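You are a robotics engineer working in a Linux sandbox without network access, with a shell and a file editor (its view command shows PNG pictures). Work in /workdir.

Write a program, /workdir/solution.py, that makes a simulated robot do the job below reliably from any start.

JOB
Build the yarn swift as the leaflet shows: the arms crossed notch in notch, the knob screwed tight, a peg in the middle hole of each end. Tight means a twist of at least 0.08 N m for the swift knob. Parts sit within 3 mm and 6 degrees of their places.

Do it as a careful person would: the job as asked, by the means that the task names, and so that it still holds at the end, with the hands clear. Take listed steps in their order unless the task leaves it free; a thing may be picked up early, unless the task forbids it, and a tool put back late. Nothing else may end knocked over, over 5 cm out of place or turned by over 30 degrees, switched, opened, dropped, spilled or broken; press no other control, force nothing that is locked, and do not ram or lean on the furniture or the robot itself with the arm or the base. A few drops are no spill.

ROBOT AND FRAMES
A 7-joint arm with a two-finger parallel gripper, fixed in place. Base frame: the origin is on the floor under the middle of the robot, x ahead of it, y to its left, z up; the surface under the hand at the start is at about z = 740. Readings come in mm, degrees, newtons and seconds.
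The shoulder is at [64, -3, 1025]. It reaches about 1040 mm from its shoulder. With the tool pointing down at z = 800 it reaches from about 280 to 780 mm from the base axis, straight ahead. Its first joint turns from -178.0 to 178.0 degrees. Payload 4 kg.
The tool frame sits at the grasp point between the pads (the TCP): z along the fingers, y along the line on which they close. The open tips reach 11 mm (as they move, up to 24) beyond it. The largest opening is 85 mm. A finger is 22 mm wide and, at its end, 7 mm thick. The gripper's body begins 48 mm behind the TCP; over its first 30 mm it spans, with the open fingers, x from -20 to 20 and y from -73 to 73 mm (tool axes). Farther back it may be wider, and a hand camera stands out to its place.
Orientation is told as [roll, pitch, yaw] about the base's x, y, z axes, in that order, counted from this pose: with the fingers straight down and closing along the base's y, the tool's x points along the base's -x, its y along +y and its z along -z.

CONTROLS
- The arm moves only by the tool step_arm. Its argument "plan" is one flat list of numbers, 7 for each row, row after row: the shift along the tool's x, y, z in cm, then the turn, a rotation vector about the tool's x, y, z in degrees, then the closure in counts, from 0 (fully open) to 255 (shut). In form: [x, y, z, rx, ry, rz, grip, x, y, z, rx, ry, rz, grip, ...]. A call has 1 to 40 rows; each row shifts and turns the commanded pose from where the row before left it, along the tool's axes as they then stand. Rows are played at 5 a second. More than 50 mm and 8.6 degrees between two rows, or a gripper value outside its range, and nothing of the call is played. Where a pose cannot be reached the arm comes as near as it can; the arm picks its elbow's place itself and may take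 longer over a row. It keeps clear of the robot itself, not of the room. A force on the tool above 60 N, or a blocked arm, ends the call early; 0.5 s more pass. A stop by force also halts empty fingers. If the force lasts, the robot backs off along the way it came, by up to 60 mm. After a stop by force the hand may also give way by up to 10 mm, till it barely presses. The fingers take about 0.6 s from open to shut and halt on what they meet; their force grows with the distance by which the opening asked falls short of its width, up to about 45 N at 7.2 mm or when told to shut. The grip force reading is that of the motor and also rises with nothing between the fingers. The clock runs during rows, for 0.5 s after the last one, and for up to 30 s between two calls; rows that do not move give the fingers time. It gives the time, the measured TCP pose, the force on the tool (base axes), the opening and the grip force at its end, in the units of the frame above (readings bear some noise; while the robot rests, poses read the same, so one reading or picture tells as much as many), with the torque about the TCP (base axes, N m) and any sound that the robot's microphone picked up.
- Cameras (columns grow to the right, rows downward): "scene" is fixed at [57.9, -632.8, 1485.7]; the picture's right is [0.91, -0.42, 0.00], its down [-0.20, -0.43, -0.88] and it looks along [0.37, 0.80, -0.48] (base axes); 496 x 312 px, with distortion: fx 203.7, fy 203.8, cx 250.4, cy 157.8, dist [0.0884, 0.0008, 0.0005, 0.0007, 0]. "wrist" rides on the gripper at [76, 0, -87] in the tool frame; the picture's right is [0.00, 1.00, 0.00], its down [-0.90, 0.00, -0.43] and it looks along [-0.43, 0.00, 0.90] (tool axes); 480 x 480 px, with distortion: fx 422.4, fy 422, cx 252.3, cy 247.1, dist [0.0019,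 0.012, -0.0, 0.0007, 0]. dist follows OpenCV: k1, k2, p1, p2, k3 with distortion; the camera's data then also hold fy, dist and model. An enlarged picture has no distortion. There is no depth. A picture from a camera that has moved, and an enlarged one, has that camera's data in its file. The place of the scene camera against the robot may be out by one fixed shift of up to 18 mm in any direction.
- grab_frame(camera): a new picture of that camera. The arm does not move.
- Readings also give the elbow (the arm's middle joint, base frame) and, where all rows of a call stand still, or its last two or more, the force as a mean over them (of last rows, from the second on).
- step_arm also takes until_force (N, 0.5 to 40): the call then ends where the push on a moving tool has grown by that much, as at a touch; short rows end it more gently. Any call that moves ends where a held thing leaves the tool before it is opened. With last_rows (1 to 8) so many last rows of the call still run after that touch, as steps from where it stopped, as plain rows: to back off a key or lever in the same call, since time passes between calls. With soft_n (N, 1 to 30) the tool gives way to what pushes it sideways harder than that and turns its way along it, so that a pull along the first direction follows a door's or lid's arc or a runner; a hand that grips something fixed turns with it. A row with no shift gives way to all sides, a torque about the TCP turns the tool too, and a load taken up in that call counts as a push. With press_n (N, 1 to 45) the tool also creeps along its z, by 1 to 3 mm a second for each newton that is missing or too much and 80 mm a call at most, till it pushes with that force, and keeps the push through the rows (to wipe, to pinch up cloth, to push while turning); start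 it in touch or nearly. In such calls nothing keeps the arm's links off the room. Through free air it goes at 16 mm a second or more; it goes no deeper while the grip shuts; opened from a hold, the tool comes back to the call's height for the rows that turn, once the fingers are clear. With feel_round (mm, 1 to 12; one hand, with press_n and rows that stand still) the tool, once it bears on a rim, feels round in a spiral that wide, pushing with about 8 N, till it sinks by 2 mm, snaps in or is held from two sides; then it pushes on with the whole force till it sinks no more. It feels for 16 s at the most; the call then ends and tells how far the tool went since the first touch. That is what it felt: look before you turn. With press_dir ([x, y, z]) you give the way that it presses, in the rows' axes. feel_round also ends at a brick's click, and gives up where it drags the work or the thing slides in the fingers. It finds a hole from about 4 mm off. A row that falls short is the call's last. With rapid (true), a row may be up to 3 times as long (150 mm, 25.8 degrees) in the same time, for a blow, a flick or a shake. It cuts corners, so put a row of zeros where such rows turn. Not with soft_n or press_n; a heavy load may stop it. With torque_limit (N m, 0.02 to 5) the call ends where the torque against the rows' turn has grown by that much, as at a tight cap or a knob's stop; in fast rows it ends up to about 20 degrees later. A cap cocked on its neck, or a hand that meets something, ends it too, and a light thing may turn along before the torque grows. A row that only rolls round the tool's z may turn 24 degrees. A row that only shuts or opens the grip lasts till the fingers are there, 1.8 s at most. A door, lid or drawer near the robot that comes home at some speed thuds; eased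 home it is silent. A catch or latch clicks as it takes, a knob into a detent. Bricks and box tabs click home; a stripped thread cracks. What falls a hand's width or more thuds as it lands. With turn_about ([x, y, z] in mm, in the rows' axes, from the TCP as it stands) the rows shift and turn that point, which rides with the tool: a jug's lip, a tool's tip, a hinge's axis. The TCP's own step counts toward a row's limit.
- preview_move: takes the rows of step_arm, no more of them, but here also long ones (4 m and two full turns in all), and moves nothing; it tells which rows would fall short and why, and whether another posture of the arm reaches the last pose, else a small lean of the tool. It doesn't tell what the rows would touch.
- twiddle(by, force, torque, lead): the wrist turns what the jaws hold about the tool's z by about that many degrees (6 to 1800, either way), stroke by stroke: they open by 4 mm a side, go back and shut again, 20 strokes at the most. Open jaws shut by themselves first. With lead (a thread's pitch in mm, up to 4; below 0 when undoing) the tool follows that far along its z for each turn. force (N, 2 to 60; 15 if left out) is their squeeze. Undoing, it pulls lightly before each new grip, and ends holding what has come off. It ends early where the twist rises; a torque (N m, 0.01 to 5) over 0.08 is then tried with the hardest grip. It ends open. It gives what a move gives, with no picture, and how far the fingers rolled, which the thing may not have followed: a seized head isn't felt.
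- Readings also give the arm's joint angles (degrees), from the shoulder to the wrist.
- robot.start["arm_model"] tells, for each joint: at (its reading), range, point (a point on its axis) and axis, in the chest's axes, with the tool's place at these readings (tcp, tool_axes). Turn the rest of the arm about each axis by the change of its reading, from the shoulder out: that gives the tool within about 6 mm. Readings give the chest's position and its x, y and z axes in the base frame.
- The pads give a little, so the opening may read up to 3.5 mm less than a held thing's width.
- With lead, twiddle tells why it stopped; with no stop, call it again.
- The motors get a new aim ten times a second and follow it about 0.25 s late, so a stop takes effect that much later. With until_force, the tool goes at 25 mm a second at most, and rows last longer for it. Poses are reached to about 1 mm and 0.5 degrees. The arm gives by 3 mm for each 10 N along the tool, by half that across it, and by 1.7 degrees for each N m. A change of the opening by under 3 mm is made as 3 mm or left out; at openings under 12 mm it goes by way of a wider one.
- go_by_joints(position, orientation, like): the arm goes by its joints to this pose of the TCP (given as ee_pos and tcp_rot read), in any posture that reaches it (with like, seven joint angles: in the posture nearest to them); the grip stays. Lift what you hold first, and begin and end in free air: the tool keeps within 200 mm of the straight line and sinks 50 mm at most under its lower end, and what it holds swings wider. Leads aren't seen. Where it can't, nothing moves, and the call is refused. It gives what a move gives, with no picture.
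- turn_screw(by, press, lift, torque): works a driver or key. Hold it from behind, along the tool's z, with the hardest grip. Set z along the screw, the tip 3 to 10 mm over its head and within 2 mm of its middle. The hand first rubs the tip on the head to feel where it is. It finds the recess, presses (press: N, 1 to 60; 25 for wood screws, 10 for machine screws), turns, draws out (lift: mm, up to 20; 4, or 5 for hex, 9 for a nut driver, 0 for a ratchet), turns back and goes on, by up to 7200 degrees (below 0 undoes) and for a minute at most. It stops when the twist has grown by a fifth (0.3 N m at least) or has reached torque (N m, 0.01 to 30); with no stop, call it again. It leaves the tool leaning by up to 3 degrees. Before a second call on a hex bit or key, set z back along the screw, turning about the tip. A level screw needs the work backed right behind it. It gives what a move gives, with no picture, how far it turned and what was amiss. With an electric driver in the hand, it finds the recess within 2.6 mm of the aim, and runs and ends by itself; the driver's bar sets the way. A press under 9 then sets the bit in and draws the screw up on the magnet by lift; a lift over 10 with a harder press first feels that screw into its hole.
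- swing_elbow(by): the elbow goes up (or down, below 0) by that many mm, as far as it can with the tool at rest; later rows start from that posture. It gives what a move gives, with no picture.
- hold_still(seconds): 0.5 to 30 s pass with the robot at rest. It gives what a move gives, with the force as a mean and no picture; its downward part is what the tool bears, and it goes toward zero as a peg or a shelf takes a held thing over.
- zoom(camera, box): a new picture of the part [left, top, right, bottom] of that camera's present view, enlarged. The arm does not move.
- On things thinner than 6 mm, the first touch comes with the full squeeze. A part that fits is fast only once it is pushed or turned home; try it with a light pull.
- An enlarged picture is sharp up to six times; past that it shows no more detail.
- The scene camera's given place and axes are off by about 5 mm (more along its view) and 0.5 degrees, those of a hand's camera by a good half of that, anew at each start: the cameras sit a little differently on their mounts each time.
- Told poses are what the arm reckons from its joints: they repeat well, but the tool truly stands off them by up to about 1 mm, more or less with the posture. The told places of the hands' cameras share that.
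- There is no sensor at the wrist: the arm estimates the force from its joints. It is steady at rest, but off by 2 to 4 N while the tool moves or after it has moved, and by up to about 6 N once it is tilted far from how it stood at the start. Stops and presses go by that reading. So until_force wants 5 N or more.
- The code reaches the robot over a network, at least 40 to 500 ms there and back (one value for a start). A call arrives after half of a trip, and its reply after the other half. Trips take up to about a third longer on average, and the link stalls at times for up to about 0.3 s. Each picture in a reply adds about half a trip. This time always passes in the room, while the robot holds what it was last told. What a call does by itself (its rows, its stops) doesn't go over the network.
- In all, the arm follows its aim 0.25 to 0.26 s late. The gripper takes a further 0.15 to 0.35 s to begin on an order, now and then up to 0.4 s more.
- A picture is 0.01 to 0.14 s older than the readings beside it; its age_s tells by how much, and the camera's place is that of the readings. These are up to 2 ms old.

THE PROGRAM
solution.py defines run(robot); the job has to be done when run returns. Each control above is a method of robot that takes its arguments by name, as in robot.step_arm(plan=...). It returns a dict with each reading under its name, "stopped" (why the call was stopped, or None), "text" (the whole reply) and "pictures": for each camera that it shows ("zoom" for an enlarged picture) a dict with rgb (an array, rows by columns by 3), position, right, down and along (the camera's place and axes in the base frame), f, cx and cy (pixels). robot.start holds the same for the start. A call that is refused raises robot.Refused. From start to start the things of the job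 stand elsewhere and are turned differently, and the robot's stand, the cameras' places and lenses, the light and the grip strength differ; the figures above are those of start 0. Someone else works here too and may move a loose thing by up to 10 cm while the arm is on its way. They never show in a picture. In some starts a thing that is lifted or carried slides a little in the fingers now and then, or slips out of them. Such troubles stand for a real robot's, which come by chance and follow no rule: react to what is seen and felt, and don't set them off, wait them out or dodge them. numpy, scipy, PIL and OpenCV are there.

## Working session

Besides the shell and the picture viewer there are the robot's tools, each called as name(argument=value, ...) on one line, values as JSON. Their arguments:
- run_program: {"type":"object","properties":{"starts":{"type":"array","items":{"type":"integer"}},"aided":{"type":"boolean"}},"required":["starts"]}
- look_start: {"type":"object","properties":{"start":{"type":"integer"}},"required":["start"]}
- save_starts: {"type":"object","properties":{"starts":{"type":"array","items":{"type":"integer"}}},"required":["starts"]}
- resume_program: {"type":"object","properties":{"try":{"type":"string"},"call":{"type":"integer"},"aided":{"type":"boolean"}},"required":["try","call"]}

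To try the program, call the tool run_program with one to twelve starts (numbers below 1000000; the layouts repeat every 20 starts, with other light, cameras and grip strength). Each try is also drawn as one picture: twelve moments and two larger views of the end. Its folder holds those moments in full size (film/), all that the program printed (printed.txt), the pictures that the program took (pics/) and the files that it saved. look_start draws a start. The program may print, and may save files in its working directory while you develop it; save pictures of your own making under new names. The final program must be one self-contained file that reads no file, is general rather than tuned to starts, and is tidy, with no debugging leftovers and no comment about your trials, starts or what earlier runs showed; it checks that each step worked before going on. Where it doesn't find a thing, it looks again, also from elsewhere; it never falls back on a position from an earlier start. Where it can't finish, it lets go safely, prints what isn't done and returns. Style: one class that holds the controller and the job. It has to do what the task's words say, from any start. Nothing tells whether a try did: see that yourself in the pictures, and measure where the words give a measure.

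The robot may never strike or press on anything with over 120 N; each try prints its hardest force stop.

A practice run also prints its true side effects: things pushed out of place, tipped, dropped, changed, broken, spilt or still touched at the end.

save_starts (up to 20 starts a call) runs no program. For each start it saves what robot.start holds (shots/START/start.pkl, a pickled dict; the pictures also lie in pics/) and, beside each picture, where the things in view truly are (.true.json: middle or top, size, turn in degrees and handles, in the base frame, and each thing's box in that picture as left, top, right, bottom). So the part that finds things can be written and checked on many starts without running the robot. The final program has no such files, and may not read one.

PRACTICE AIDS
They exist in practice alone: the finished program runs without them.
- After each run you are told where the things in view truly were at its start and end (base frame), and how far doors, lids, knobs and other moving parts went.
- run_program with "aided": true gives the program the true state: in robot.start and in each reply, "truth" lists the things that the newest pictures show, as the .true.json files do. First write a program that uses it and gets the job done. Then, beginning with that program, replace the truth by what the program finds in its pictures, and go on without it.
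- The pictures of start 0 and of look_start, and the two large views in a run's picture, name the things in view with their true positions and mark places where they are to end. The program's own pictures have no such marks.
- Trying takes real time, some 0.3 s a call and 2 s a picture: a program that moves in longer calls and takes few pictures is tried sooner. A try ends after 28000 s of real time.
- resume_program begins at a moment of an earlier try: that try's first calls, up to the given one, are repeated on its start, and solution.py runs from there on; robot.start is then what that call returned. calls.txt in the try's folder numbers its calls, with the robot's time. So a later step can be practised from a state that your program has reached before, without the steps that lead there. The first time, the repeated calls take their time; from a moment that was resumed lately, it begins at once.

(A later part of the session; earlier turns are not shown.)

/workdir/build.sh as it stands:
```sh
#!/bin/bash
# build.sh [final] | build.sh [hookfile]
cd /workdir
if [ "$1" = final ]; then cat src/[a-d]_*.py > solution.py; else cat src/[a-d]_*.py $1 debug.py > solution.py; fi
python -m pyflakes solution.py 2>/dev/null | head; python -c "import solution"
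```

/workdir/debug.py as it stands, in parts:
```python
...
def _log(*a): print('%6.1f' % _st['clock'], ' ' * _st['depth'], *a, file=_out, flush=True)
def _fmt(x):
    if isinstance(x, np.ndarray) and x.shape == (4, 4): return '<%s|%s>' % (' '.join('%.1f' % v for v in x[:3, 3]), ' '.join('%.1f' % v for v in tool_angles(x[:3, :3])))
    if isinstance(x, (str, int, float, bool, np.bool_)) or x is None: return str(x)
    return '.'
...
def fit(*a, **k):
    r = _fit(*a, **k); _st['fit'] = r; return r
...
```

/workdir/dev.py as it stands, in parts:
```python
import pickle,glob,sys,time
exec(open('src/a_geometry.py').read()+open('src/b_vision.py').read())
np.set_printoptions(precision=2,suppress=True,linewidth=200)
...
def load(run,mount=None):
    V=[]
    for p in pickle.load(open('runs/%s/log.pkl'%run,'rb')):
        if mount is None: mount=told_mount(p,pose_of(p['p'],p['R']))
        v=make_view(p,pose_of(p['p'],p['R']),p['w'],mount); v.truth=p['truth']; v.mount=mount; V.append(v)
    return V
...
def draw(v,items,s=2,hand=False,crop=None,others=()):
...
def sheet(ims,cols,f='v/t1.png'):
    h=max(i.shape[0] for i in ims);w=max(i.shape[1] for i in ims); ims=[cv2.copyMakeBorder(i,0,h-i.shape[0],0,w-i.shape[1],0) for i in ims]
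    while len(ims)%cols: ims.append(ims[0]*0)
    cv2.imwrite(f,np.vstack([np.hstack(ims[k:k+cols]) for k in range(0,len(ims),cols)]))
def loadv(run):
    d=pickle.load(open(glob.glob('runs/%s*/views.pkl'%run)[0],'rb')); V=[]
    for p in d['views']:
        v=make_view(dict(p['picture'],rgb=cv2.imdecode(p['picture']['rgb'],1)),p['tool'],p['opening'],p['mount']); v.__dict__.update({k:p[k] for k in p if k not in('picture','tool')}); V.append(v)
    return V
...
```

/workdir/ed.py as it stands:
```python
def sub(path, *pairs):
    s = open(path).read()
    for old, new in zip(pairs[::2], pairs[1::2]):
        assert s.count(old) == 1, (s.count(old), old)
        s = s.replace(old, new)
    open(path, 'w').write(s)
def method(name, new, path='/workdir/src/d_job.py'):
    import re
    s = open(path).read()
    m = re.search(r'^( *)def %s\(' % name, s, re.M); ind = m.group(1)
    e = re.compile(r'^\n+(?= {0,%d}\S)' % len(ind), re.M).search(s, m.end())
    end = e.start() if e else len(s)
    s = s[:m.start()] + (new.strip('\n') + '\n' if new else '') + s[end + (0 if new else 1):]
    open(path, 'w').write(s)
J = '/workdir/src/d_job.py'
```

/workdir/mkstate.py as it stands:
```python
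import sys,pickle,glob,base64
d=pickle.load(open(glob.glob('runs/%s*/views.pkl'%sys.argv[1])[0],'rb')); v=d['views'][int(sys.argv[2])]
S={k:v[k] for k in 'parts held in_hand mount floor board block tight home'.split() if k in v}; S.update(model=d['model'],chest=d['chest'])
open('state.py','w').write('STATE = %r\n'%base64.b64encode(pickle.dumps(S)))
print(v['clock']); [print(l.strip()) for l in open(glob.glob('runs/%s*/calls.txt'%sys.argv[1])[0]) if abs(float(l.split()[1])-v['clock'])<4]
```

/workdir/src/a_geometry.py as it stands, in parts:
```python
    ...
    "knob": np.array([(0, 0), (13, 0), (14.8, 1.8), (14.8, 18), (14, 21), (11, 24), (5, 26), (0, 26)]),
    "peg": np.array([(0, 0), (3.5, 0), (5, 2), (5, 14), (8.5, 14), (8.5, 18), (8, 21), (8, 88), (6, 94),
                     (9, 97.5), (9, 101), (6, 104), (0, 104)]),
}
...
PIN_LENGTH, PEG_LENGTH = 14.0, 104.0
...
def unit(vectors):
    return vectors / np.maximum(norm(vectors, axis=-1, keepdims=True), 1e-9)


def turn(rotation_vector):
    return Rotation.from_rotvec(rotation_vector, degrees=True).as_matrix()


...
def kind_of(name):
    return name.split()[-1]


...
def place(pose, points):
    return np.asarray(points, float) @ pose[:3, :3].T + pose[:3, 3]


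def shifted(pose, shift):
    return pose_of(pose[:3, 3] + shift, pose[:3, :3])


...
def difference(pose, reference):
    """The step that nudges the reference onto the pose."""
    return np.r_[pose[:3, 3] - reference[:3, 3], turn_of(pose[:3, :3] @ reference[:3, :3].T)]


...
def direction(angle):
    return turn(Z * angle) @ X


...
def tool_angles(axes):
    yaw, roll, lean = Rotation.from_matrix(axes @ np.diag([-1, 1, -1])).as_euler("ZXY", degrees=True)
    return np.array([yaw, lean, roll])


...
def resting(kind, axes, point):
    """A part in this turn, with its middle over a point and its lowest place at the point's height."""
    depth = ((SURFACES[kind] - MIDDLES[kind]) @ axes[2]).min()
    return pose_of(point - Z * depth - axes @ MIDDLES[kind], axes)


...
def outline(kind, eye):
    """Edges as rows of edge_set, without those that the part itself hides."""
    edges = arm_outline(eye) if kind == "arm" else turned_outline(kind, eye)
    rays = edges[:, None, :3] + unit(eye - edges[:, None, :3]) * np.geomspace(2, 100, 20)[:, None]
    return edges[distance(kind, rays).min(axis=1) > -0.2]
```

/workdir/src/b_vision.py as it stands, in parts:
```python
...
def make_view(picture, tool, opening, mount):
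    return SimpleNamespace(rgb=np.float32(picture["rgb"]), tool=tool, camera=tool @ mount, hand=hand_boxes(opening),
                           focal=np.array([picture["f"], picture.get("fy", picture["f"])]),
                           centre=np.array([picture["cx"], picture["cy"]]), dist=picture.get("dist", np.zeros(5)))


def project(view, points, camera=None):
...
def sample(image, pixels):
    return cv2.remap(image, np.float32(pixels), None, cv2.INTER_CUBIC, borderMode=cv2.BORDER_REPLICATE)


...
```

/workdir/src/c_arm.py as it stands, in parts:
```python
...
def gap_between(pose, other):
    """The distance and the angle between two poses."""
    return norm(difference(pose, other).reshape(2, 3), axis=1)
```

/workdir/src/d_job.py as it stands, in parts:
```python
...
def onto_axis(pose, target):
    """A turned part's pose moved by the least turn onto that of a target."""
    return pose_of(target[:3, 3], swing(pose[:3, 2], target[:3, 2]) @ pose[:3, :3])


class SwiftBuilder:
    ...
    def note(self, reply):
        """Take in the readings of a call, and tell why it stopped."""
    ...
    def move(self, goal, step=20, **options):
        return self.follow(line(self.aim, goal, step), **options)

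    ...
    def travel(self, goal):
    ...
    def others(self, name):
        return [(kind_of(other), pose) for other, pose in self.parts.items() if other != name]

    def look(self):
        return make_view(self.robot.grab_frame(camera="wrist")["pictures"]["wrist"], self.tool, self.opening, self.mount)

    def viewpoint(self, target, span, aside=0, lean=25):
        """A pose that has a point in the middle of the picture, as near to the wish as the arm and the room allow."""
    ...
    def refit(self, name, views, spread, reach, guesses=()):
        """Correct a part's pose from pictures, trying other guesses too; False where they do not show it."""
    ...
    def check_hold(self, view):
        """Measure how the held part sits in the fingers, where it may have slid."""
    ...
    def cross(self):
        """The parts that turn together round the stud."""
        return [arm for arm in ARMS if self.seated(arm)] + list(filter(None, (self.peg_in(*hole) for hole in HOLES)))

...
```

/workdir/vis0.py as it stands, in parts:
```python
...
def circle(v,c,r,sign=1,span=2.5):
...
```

```bash
cd /workdir && grep -E "##|STOP|in hand|Trace|Error" runs/033_start2/log.txt | cut -c1-220
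```

```text
 516.3    in hand [-27.96  -0.18  59.56] [ 24.5    0.34 -51.8 ] sc 0.85 w 16.8 err [-1.4 -0.2  0.3] tilt 1 yaw -150.0
 521.3    in hand [-27.88  -0.11  59.47] [ 24.53   0.3  -51.78] sc 0.87 w 16.8 err [-1.2 -0.   0.2] tilt 1 yaw -150.0
 529.6  ## want 0 hover [ 0.03 -0.01  1.17] ([([625.0, 492.0, 859.0], 1), ([408.0, 284.0, 845.0], 0)], [0, 180])
 531.2  ##   depth 1 [-0.09 -0.15 -1.23] hole moved [ 0.49 -0.34 -0.18] 0.88 F [-2.3, 1.1, -1.0] ([([625.0, 492.0, 857.0], 1), ([408.0, 284.0, 845.0], 0)], [0, 180])
 533.6  ##   depth 2.5 [-0.09 -0.01 -2.23] hole moved [ 0.48 -0.23 -0.41] 0.89 F [-2.5, 1.6, -1.4] ([([625.0, 492.0, 856.0], 1), ([408.0, 284.0, 845.0], 0)], [0, 180])
 536.0  ##   depth 4 [-0.29 -0.22 -4.03] hole moved [ 0.38 -0.54 -0.19] 0.90 F [-2.5, 1.3, -2.3] ([([625.0, 492.0, 854.0], 1), ([408.0, 284.0, 845.0], 0)], [0, 180])
 538.6  ##   depth 7 [-0.06 -0.01 -7.03] hole moved [ 0.38 -0.41 -0.36] 0.88 F [-2.6, 0.1, -2.4] ([([625.0, 492.0, 851.0], 1), ([408.0, 285.0, 845.0], 0)], [0, 180])
 546.1    in hand [-27.92  -0.06  59.47] [ 24.53   0.25 -51.78] sc 0.86 w 16.8 err [-1.3  0.  -0.2] tilt 0 yaw -150.0
 551.1  ## want 0.4 hover [0.15 0.18 0.58] ([([625.0, 492.0, 858.0], 1), ([408.0, 284.0, 845.0], 0)], [0, 180])
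 552.5  ##   depth 1 [ 0.37  0.12 -0.62] hole moved [ 0.31 -0.06 -0.34] 0.89 F [-1.4, 0.5, 0.7] ([([625.0, 492.0, 857.0], 1), ([408.0, 285.0, 845.0], 0)], [0, 180])
 555.0  ##   depth 2.5 [ 0.38  0.26 -2.62] hole moved [ 0.31  0.01 -0.29] 0.89 F [-1.4, 1.4, 0.0] ([([625.0, 492.0, 855.0], 1), ([408.0, 285.0, 845.0], 0)], [0, 180])
 557.4  ##   depth 4 [ 0.25  0.11 -3.32] hole moved [ 0.31 -0.13 -0.27] 0.87 F [-1.0, 0.5, 0.3] ([([625.0, 492.0, 854.0], 1), ([408.0, 285.0, 845.0], 0)], [0, 180])
 560.3  ##   depth 7 [ 0.49 -0.1  -6.72] hole moved [ 0.62 -0.15 -0.34] 0.87 F [-1.7, 1.6, 0.4] ([([625.0, 492.0, 851.0], 1), ([407.0, 285.0, 845.0], 0)], [0, 180])
 567.5    in hand [-27.9   -0.07  59.42] [ 24.56   0.26 -51.77] sc 0.88 w 16.8 err [-1.5  0.6 -0. ] tilt 1 yaw -150.0
 575.7  ## want -0.3 hover [-0.04  0.16  1.62] ([([625.0, 492.0, 859.0], 1), ([408.0, 285.0, 845.0], 0)], [0, 180])
 577.3  ##   depth 1 [-0.23  0.37 -1.28] hole moved [ 0.04 -0.17 -0.11] 0.89 F [-0.6, 0.2, -1.0] ([([625.0, 492.0, 856.0], 1), ([408.0, 285.0, 845.0], 0)], [0, 180])
 579.7  ##   depth 2.5 [-0.39 -0.75 -2.88] hole moved [ 0.85 -0.96 -0.14] 0.88 F [-0.9, 0.4, -1.6] ([([625.0, 491.0, 855.0], 0), ([407.0, 286.0, 845.0], 0)], [0, 180])
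 582.2  ##   depth 4 [-0.16 -0.13 -4.08] hole moved [ 0.77 -0.81 -0.26] 0.87 F [0.7, -1.0, -2.2] ([([625.0, 491.0, 854.0], 1), ([407.0, 286.0, 845.0], 0)], [0, 180])
 584.8  ##   depth 7 [ 0.01 -0.27 -7.48] hole moved [ 0.8  -0.96 -0.37] 0.89 F [0.0, -0.2, -1.3] ([([626.0, 491.0, 850.0], 1), ([407.0, 286.0, 845.0], 0)], [0, 180])
 592.2    in hand [-27.9   -0.05  59.4 ] [ 24.56   0.24 -51.77] sc 0.88 w 16.8 err [-0.9 -0.4  0.2] tilt 1 yaw -150.0
 597.3  ## want 0.8 hover [ 0.84 -0.14  0.87] ([([627.0, 492.0, 859.0], 1), ([407.0, 286.0, 845.0], 0)], [0, 180])
 598.7  ##   depth 1 [ 0.52  0.2  -1.43] hole moved [ 0.01 -0.11 -1.48] 0.90 F [0.1, -1.2, -0.3] ([([627.0, 491.0, 857.0], 1), ([407.0, 286.0, 847.0], 1)], [0, 179])
 601.1  ##   depth 2.5 [ 0.5   0.2  -2.13] hole moved [ 0.08  0.02 -2.04] 0.90 F [-0.3, -0.9, -0.6] ([([626.0, 491.0, 856.0], 1), ([407.0, 286.0, 847.0], 1)], [0, 179])
 603.6  ##   depth 4 [ 1.04 -0.69 -3.83] hole moved [ 0.26 -0.92 -0.28] 0.78 F [-0.5, -0.6, 0.9] ([([626.0, 493.0, 854.0], 3), ([407.0, 283.0, 844.0], 2)], [0, 178])
 606.4  STOP  thud, thud [626.0, 491.4, 864.5] [-0.7, 0.8, 2.1] 
 606.4  ##   depth 7 [ 1.32  0.01 -6.93] hole moved [ 1.01 -0.77 -1.  ] 0.89 F [-0.7, 0.8, 2.1] ([([626.0, 490.0, 851.0], 0)], [0, 180])
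 613.6    in hand [-28.97   0.36  59.27] [ 23.94  -0.26 -52.06] sc 0.86 w 16.4 err [-0.6 -0.1  0.3] tilt 1 yaw -155.0
 620.3  ## want -0.6 hover [-0.78  0.07  1.03] ([([626.0, 490.0, 859.0], 0)], [0, 180])
 621.9  ##   depth 1 [-0.88  0.21 -1.27] hole moved [ 0.15 -0.6  -0.88] 0.86 F [-2.1, 2.3, 1.0] ([([626.0, 490.0, 857.0], 0)], [0, 180])
 624.4  ##   depth 2.5 [-0.63 -0.17 -1.87] hole moved [ 0.48 -0.73 -0.2 ] 0.87 F [-1.3, 1.8, 1.6] ([([626.0, 489.0, 856.0], 0)], [0, 180])
 626.8  ##   depth 4 [-0.81  0.04 -3.97] hole moved [ 0.27 -0.76 -0.57] 0.86 F [-1.4, 2.7, 0.7] ([([626.0, 489.0, 854.0], 0)], [0, 180])
 629.6  ##   depth 7 [-0.5   0.05 -7.47] hole moved [ 0.33 -0.72 -0.91] 0.89 F [-0.3, 1.8, 0.0] ([([627.0, 490.0, 851.0], 0)], [0, 180])
 637.3    in hand [-29.04   0.44  59.33] [ 23.93  -0.3  -52.06] sc 0.86 w 16.4 err [-1.5 -0.5  0.4] tilt 1 yaw -156.0
 642.4  ## want 1.2 hover [0.99 0.37 0.75] ([([628.0, 490.0, 859.0], 1)], [0, 180])
 643.8  ##   depth 1 [ 1.11 -0.55 -1.25] hole moved [ 0.57 -0.14 -0.97] 0.86 F [-1.6, 0.1, -0.5] ([([628.0, 489.0, 857.0], 1)], [0, 179])
 646.2  ##   depth 2.5 [ 1.23  0.16 -1.95] hole moved [ 0.08  0.39 -1.69] 0.89 F [-1.9, -0.1, 0.8] ([([628.0, 490.0, 856.0], 1)], [0, 179])
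 648.6  ##   depth 4 [ 0.9  -0.36 -4.25] hole moved [ 0.75 -0.18 -3.02] 0.92 F [-1.6, -0.1, 1.7] ([([628.0, 490.0, 854.0], 1)], [0, 178])
 651.3  ##   depth 7 [ 0.7   0.69 -7.24] hole moved [-0.02  0.28 -5.99] 0.91 F [-3.4, -0.1, 1.2] ([([627.0, 490.0, 851.0], 1)], [0, 177])
 659.0    in hand [-29.91   0.2   58.77] [ 25.24  -0.02 -51.44] sc 0.86 w 16.4 err [-1.3 -0.4  0.3] tilt 2 yaw -156.0
 667.2  ## want -0.9 hover [-0.43  0.6   0.36] ([([627.0, 489.0, 858.0], 0)], [0, 180])
 668.8  ##   depth 1 [-0.57  0.09 -0.93] hole moved [ 0.5  -0.61 -0.84] 0.86 F [-0.8, 0.1, 0.5] ([([627.0, 489.0, 856.0], 1)], [0, 180])
 671.2  ##   depth 2.5 [-0.85  0.22 -2.03] hole moved [ 0.26 -0.8  -0.79] 0.87 F [1.0, -1.9, 0.4] ([([627.0, 489.0, 856.0], 1)], [0, 180])
 673.7  ##   depth 4 [-1.03  0.02 -4.03] hole moved [ 0.04 -0.55 -0.61] 0.90 F [0.5, -0.8, 0.1] ([([627.0, 488.0, 854.0], 1)], [0, 180])
 676.3  ##   depth 7 [-1.22  0.08 -7.23] hole moved [-0.19 -0.78 -0.88] 0.87 F [0.6, 0.7, 0.2] ([([627.0, 488.0, 850.0], 1)], [0, 180])
 683.9    in hand [-29.84   0.1   58.83] [ 25.1    0.08 -51.51] sc 0.87 w 16.4 err [-1.4  0.2  0.7] tilt 1 yaw -156.0
 689.0  ## want 1.6 hover [2.04 0.09 1.02] ([([629.0, 490.0, 859.0], 1)], [0, 180])
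 690.6  ##   depth 1 [ 1.88 -0.31 -1.18] hole moved [ 0.34 -0.02 -2.18] 0.92 F [-0.2, 1.2, -0.7] ([([629.0, 490.0, 856.0], 0)], [0, 179])
 693.0  ##   depth 2.5 [ 1.   -0.28 -2.88] hole moved [ 0.6  -0.12 -2.27] 0.93 F [-1.0, 0.8, -1.1] ([([628.0, 489.0, 855.0], 0)], [0, 179])
 695.5  ##   depth 4 [ 1.26 -0.27 -3.68] hole moved [ 0.83  0.03 -2.28] 0.91 F [-0.5, 0.8, -0.7] ([([628.0, 489.0, 854.0], 0)], [0, 178])
 698.7  ##   depth 7 [ 1.79 -0.46 -6.98] hole moved [ 0.98 -0.32 -4.79] 0.90 F [-0.6, 0.7, 1.2] ([([629.0, 490.0, 851.0], 1)], [0, 177])
 706.1    in hand [-30.46   0.09  58.58] [ 25.89   0.07 -51.12] sc 0.89 w 16.4 err [-1.4 -0.8  0.6] tilt 1 yaw -157.0
 711.2  ## want -1.2 hover [-1.47 -0.16  0.66] ([([627.0, 487.0, 859.0], 0)], [0, 180])
 712.6  ##   depth 1 [-0.89 -0.23 -0.84] hole moved [ 0.31 -0.06 -0.98] 0.92 F [-1.2, 0.2, -0.7] ([([627.0, 487.0, 857.0], 0)], [0, 180])
 715.0  ##   depth 2.5 [-0.38  0.09 -2.84] hole moved [ 0.45  0.08 -2.01] 0.91 F [-1.1, 0.5, 0.5] ([([627.0, 487.0, 855.0], 1)], [0, 179])
 717.5  ##   depth 4 [-1.6   0.49 -3.44] hole moved [ 0.04  0.32 -3.31] 0.93 F [-0.3, 0.6, 0.1] ([([626.0, 487.0, 854.0], 1)], [0, 178])
 720.3  ##   depth 7 [-1.15  0.51 -6.94] hole moved [ 0.1   0.45 -5.84] 0.92 F [-0.8, 0.9, -1.0] ([([626.0, 487.0, 851.0], 1)], [0, 177])
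 727.8    in hand [-29.58   0.23  58.98] [ 24.73  -0.09 -51.69] sc 0.86 w 16.4 err [-2.1 -0.7 -0.1] tilt 1 yaw -156.0
 732.9  ## want 2.0 hover [2.12 0.27 0.87] ([([629.0, 489.0, 859.0], 1)], [0, 180])
 734.3  ##   depth 1 [ 2.23  0.06 -1.03] hole moved [1.05 0.04 0.32] 0.69 F [-1.6, -0.5, -0.9] ([([629.0, 489.0, 857.0], 0)], [0, 179])
 736.7  ##   depth 2.5 [ 2.4  -0.07 -3.03] hole moved [ 0.56 -0.46 -0.77] 0.34 F [-2.1, -0.3, -0.2] ([([629.0, 489.0, 855.0], 0)], [0, 179])
 739.1  ##   depth 4 [ 2.26 -0.08 -3.63] hole moved [ 0.54 -0.4  -0.64] 0.37 F [-1.9, -0.2, -0.3] ([([629.0, 489.0, 854.0], 0)], [0, 178])
 742.0  ##   depth 7 [ 2.06  0.12 -7.13] hole moved [ 0.69 -0.1  -1.59] 0.53 F [-1.4, 0.8, -0.1] ([([629.0, 489.0, 851.0], 0)], [0, 177])
```

```bash
cd /workdir && cat > t_z2.py <<'EOF'
from dev import *
V=loadv('033_start2'); D=pickle.load(open('runs/033_start2/zoom.pkl','rb'))
ims=[]
for i in (0,4,5,9):
    d=D[i]; w=V[d['view']]
    z=make_view(dict(d['zoom'],rgb=cv2.imdecode(d['zoom']['rgb'],1)),w.tool,w.opening,w.mount)
    P=w.parts; oth=lambda n:[(kind_of(k),p) for k,p in P.items() if k!=n]
    a=fit([w,z],'arm',P['upper arm'],(0.5,0.5,0.05,1,1,3),3,oth('upper arm'))
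    p=fit([w,z],'peg',P[w.held],(2,0.6,2,0.6,2,0.6),2.5,oth(w.held),w.tool[:3,:3])
    print(i,place(inv(a.pose),p.pose[:3,3]))
    if i in(0,4): ims+= [draw(z,[('arm',a.pose),('peg',p.pose)],s=1.6),draw(w,[('arm',a.pose),('peg',p.pose)],s=1.6)]
sheet(ims,2)
EOF
python t_z2.py
```

```text
0 [-150.96   -0.54  -13.59]
4 [-149.95    0.41   -2.15]
5 [-149.9     0.39  -13.47]
9 [-150.11    0.35   -2.5 ]
```

View /workdir/v/t1.png

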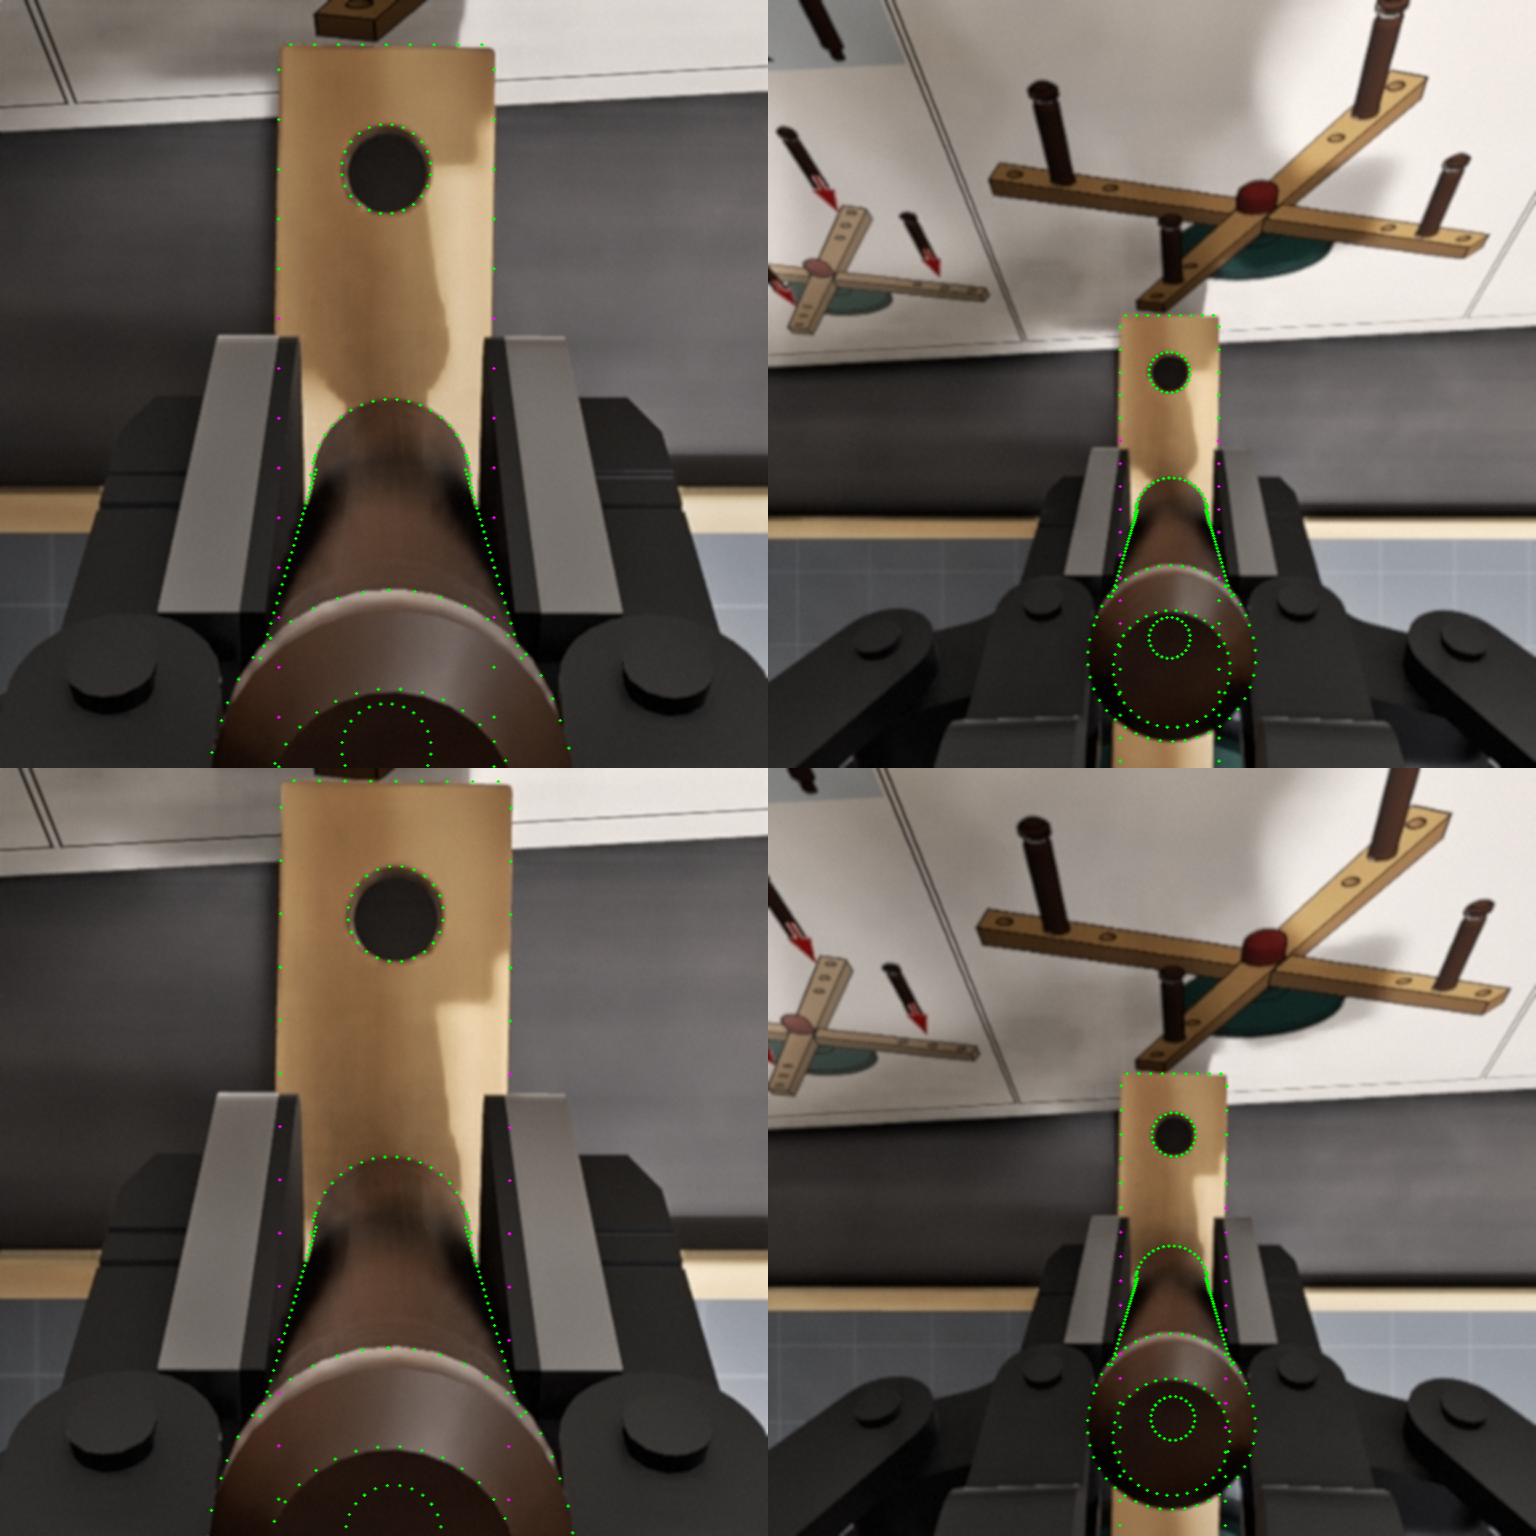

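```bash
cd /workdir && grep -n "LOOK" runs/031_start2/log.txt | tail -3; python - <<'EOF'
import pickle,numpy as np
V=pickle.load(open('/workdir/runs/031_start2/views.pkl','rb'))['views']
v=V[-1]; print(len(V),v['clock'],v['opening'],{k:p[:3,3].round(1) for k,p in v['parts'].items()})
print([t for t in v['truth'] if 'peg' in t['name'] or 'arm' in t['name']])
EOF
python mkstate.py 031_start2 59
```

```text
977:1287.8     LOOK 200 <256.1 570.7 903.2|-109.0 25.1 0.1>
978:1292.5     LOOK 201 <252.7 610.3 904.5|-48.8 -0.0 0.2>
982:1298.2    LOOK 202 <571.9 271.6 976.3|-77.2 4.9 0.1>
203 1298.2 84.8 {'foot': array([515.3, 390.2, 756. ]), 'lower arm': array([514. , 388.4, 797.9]), 'upper arm': array([514.2, 388.9, 798. ]), 'second peg': array([617. , 281.7, 796.8]), 'knob': array([514.3, 389.4, 808.3]), 'first peg': array([408.1, 499.4, 792.7]), 'third peg': array([630.3, 291.2, 757.8])}
[{'name': 'swift arm', 'centre': [515.0, 388.0, 798.0], 'size': [400.0, 26.0, 18.0], 'yaw': -46.0, 'tilt': 0, 'foot_top_z': [789.0, 807.0]}, {'name': 'swift arm', 'centre': [516.0, 388.0, 798.0], 'size': [400.0, 26.0, 18.0], 'yaw': 45.0, 'tilt': 180, 'foot_top_z': [789.0, 807.0]}, {'name': 'swift peg', 'centre': [680.0, 310.0, 757.0], 'size': [17.0, 17.0, 104.0], 'yaw': 111.0, 'tilt': 90, 'foot_top_z': [745.0, 769.0]}, {'name': 'swift peg', 'centre': [621.0, 281.0, 845.0], 'size': [17.0, 17.0, 104.0], 'yaw': -74.0, 'tilt': 0, 'foot_top_z': [793.0, 897.0]}, {'name': 'swift peg', 'centre': [417.0, 167.0, 8.0], 'size': [17.0, 17.0, 104.0], 'yaw': 107.0, 'tilt': 90, 'foot_top_z': [-2.0, 19.0]}, {'name': 'swift peg', 'centre': [411.0, 495.0, 845.0], 'size': [17.0, 17.0, 104.0], 'yaw': -70.0, 'tilt': 0, 'foot_top_z': [793.0, 897.0]}]
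627.6
237 624.2 s step_arm
238 624.5 s grab_frame
239 627.6 s step_arm
240 627.9 s grab_frame
241 631.1 s step_arm
242 631.4 s grab_frame
```

```bash
cd /workdir && cat > h_x.py <<'EOF'
LIMIT = 5000
def HOOK(b):
    out = []
    def snap(tag, point, half):
        if not out or gap_between(out[-1]['tool'], b.tool)[0] > 1: _st['v'] = b.look()
        c = np.clip(project(_st['v'], np.array(point, float)), half, 480 - half)
        box = [int(c[0] - half), int(c[1] - half), int(c[0] + half), int(c[1] + half)]
        d = b.robot.zoom(camera="wrist", box=box)
        out.append(dict(tag=tag, zoom=dict(d['pictures']['zoom'], rgb=cv2.imencode('.png', np.uint8(d['pictures']['zoom']['rgb']))[1]), view=len(_views) - 1, tool=b.tool))
        _pk.dump(out, open('zoom.pkl', 'wb'))
    def go(*wish):
        t = b.viewpoint(*wish); _log(_fmt(t)); b.travel(t)
    p = np.array([680., 310, 757]); u = direction(21)
    go(p, 200, 60, 25)
    snap('peg', p, 130)
    for k in (-40, 40): snap('pegend', p + k * u, 45); snap('pegend', p + k * direction(111), 45)
    for e in (1, -1):
        q = place(b.parts['upper arm'], [150 * e, 0, -9])
        for aside in (0, 70):
            go(q, 190, aside, 25); snap('arm', q, 130); snap('arm', q, 50)
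    q = np.array([411., 495, 810])
    for aside, lean in ((0, -20), (80, -20), (0, 25)):
        go(q, 200, aside, lean); snap('stand', q, 130); snap('stand', q, 45); snap('stand', q + 80 * Z, 60)
    return True
EOF
./build.sh "state.py h_x.py"
```

```text
(no output)
```

resume_program(try="031_start2", call=240, aided=true)

```text
start 2: the program ran to its end; ended at 680 s after 38 calls; force stops 0; side effects: swift peg on the floor; picture: runs/034_start2/film.png
truly, at the start (base frame, mm): swift arm middle [395.0, 268.0, 758.0], turned -45.0 degrees; swift arm middle [435.0, 308.0, 758.0], turned -45.0 degrees; swift peg middle [296.0, 516.0, 802.0], turned -45.0 degrees; swift peg middle [254.0, 558.0, 802.0], turned -45.0 degrees; swift peg middle [346.0, 565.0, 802.0], turned -45.0 degrees; swift peg middle [303.0, 608.0, 802.0], turned -45.0 degrees; swift knob middle [693.0, 290.0, 762.0], turned 170.0 degrees; yarn swift project board middle [491.0, 364.0, 752.0], turned -45.0 degrees; swift foot middle [515.0, 388.0, 785.0], turned -45.0 degrees
truly, at the end (base frame, mm): swift arm middle [515.0, 388.0, 798.0], turned -46.0 degrees; swift arm middle [516.0, 388.0, 798.0], turned 45.0 degrees; swift peg middle [680.0, 310.0, 757.0], turned 111.0 degrees; swift peg middle [621.0, 281.0, 845.0], turned -74.0 degrees; swift peg middle [417.0, 167.0, 8.0], turned 107.0 degrees; swift peg middle [411.0, 495.0, 845.0], turned -70.0 degrees; swift knob middle [516.0, 388.0, 822.0], turned -38.0 degrees; yarn swift project board middle [491.0, 364.0, 752.0], turned -45.0 degrees; swift foot middle [516.0, 388.0, 785.0], turned -45.0 degrees; yarn swift leaflet middle [759.0, 563.0, 873.0], turned -42.0 degrees
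```

```bash
cd /workdir && cat > t_z3.py <<'EOF'
from dev import *
D=pickle.load(open('runs/034_start2/zoom.pkl','rb'))
sheet([cv2.resize(cv2.imdecode(d['zoom']['rgb'],1)[:,:,::-1],(250,250),interpolation=cv2.INTER_AREA) for d in D],6)
EOF
python t_z3.py; tail -3 runs/034_start2/log.txt
```

```text
 670.9  <394.9 472.9 902.5|-125.3 25.0 0.0>
 678.0  LOOK 7 <395.1 473.2 903.0|-125.3 25.0 0.2>
 678.0  cpu 2.521333003
```

View /workdir/v/t1.png

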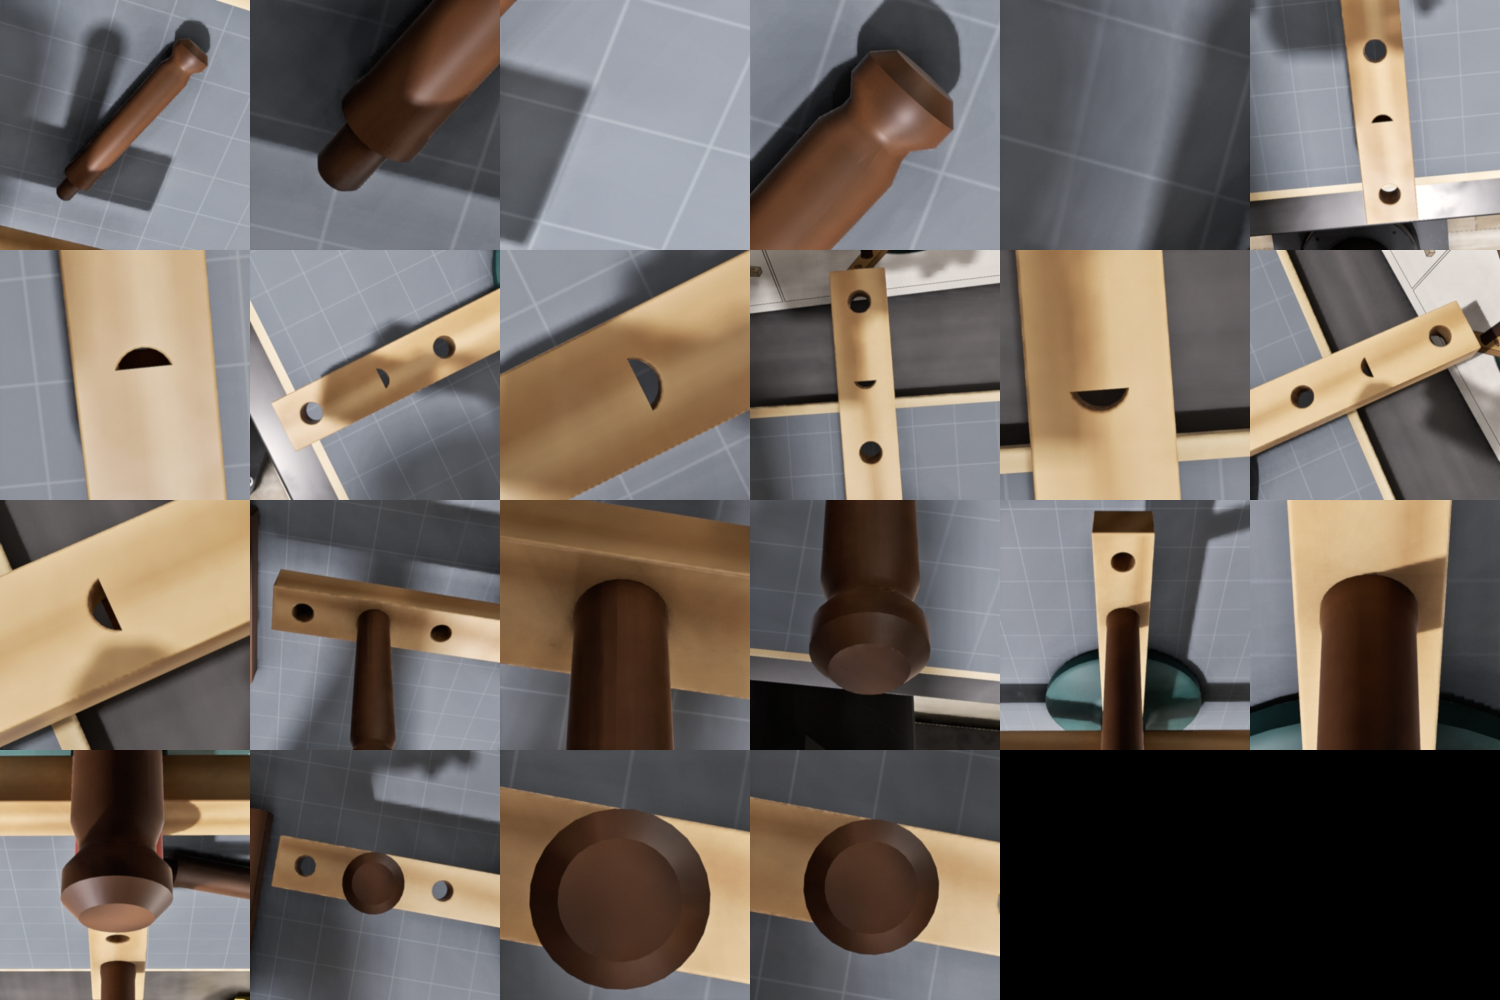

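```bash
cd /workdir && cat > t_z3.py <<'EOF'
from dev import *
D=pickle.load(open('runs/034_start2/zoom.pkl','rb')); V=loadv('034_start2')
def zv(i):
    d=D[i]; w=V[d['view']]
    return make_view(dict(d['zoom'],rgb=cv2.imdecode(d['zoom']['rgb'],1)),w.tool,w.opening,w.mount)
if __name__=='__main__':
  Zs=[zv(i) for i in (0,1,3)]
  best=None
  for way in (21,201):
    g=resting('peg',turn(Z*way)@turn(Y*90),np.array([680.,310,749]))
    f=fit(Zs,'peg',g,(3,3,0.3,1,1,3),4)
    print(way,f.score,f.pose[:3,3],f.pose[:3,2])
    if best is None or f.score>best.score: best=f
  P=best.pose; ax=P[:3,2]; side=unit(np.cross(Z,ax)); ims=[]
  for z,h0 in ((Zs[1],-4),(Zs[2],78)):
    s=40; hs=h0+np.arange(32*s)/s; rs=-11+np.arange(22*s)/s
    grid=P[:3,3]+hs[None,:,None]*ax+rs[:,None,None]*side
    im=np.uint8(np.clip(255*(np.maximum(sample(z.rgb,project(z,grid)),0)/255)**0.6,0,255))[:,:,::-1].copy()
    e=place(P,outline('peg',place(inv(P),z.camera[:3,3]))[:,:3]); eye=z.camera[:3,3]; n=np.cross(ax,side)
    q=eye+(e-eye)*(((P[:3,3]-eye)@n)/((e-eye)@n))[:,None]-P[:3,3]
    for a,r in zip(q@ax,q@side): cv2.circle(im,(int((a-h0)*s),int((r+11)*s)),3,(0,255,0),-1)
    ims.append(im)
  sheet(ims,1)
EOF
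python t_z3.py
```

```text
21 0.8940251570189117 [630.4  291.07 757.69] [ 0.93  0.36 -0.01]
201 0.5423410314632511 [727.58 328.68 757.77] [-0.93 -0.37 -0.02]
```

View /workdir/v/t1.png

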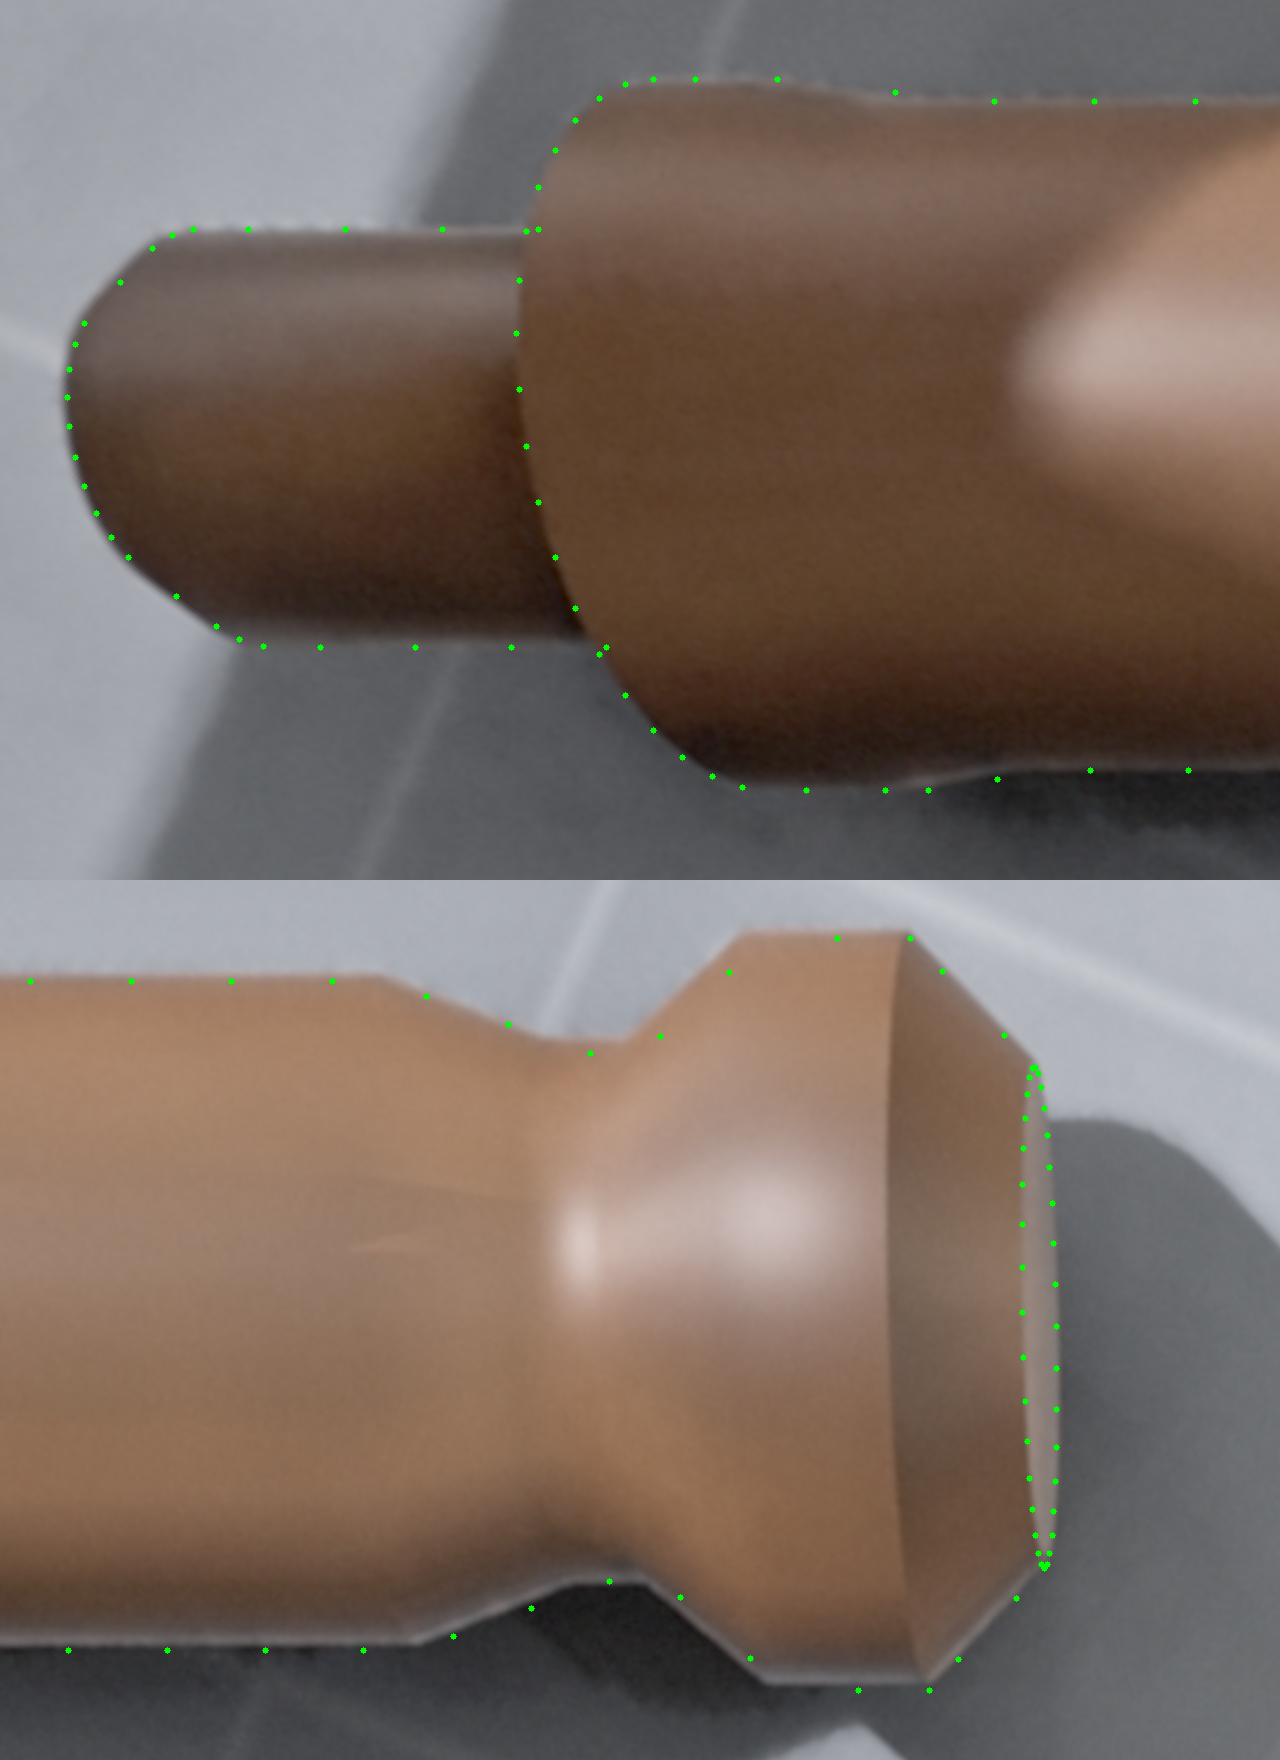

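```bash
cd /workdir && python - <<'EOF'
from ed import *
sub('src/a_geometry.py', '''    "peg": np.array([(0, 0), (3.5, 0), (5, 2), (5, 14), (8.5, 14), (8.5, 18), (8, 21), (8, 88), (6, 94),
                     (9, 97.5), (9, 101), (6, 104), (0, 104)]),''', '''    "peg": np.array([(0, 0), (3.5, 0), (4.9, 2), (4.9, 14), (8.5, 14), (8.5, 17), (8, 20), (8, 88), (6.5, 92),
                     (6.5, 94), (9, 97), (9, 101), (6, 104), (0, 104)]),''')
EOF
python mkstate.py 031_start2 43 >/dev/null; cat > h_x.py <<'EOF'
LIMIT = 5000
def HOOK(b):
    arm, end = "upper arm", -1
    def both():
        v = b.look()
        c = project(v, b.hole(arm, end)[:3, 3] + Z * 14)
        box = [int(c[0] - 110), int(c[1] - 130), int(c[0] + 110), int(c[1] + 90)]
        d = b.robot.zoom(camera="wrist", box=box)
        return [v, make_view(d['pictures']['zoom'], b.tool, b.opening, b.mount)]
    def state():
        return [(t['centre'], t['tilt']) for t in _st['truth'] if t['name'] == 'swift peg' and t['centre'][2] > 825]
    v = b.look(); b.check_hold(v); b.refit(arm, [v], (0.5, 0.5, 0.05, 2, 2, 3), 8)
    wanted = b.tool.copy(); A = b.parts[arm].copy(); u = A[:3, 0] * end; M = np.array([u, np.cross(Z, u), Z])
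    def seating(rise):
        hole = b.hole(arm, end)
        return shifted(onto_axis(wanted @ b.in_hand, hole) @ inv(b.in_hand), hole[:3, 2] * rise)
    def rep(tag):
        V = both(); f = fit(V, 'arm', A, (0.5, 0.5, 0.05, 1.5, 1.5, 3), 3, b.others(arm))
        _log('##', tag, M @ (place(f.pose, [150 * end, 0, -9]) - place(A, [150 * end, 0, -9])), 'tool', M @ difference(b.tool, seating(PIN_LENGTH))[:3], tool_angles(b.tool[:3, :3]), '%.2f' % f.score, state())
    for k in range(3): rep('far'); b.note(b.robot.hold_still(seconds=15))
    b.travel(seating(PIN_LENGTH + 16)); rep('16')
    for k in range(4):
        b.move(seating(PIN_LENGTH + 5), 3); rep('5 down')
        b.move(seating(PIN_LENGTH + 1.5), 3); rep('1.5 down')
        b.move(seating(PIN_LENGTH + 5), 0.5); rep('5 up')
        b.move(seating(PIN_LENGTH + 16), 3); rep('16 up')
    return True
EOF
./build.sh "state.py h_x.py"
```

```text
(no output)
```

resume_program(try="031_start2", call=171, aided=true)

```text
start 2: the program ran to its end; ended at 617 s after 61 calls; force stops 0; side effects: swift peg is still touched; picture: runs/035_start2/film.png
truly, at the start (base frame, mm): swift arm middle [395.0, 268.0, 758.0], turned -45.0 degrees; swift arm middle [435.0, 308.0, 758.0], turned -45.0 degrees; swift peg middle [296.0, 516.0, 802.0], turned -45.0 degrees; swift peg middle [254.0, 558.0, 802.0], turned -45.0 degrees; swift peg middle [346.0, 565.0, 802.0], turned -45.0 degrees; swift peg middle [303.0, 608.0, 802.0], turned -45.0 degrees; swift knob middle [693.0, 290.0, 762.0], turned 170.0 degrees; yarn swift project board middle [491.0, 364.0, 752.0], turned -45.0 degrees; swift foot middle [515.0, 388.0, 785.0], turned -45.0 degrees
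truly, at the end (base frame, mm): swift arm middle [515.0, 388.0, 798.0], turned -46.0 degrees; swift arm middle [516.0, 388.0, 798.0], turned 44.0 degrees; swift peg middle [625.0, 492.0, 875.0], turned -150.0 degrees; swift peg middle [254.0, 558.0, 802.0], turned -45.0 degrees; swift peg middle [408.0, 284.0, 845.0], turned -75.0 degrees; swift peg middle [303.0, 608.0, 802.0], turned -45.0 degrees; swift knob middle [515.0, 388.0, 822.0], turned -41.0 degrees; yarn swift leaflet middle [759.0, 563.0, 873.0], turned -42.0 degrees; swift foot middle [515.0, 388.0, 785.0], turned -45.0 degrees; yarn swift project board middle [491.0, 364.0, 752.0], turned -45.0 degrees
```

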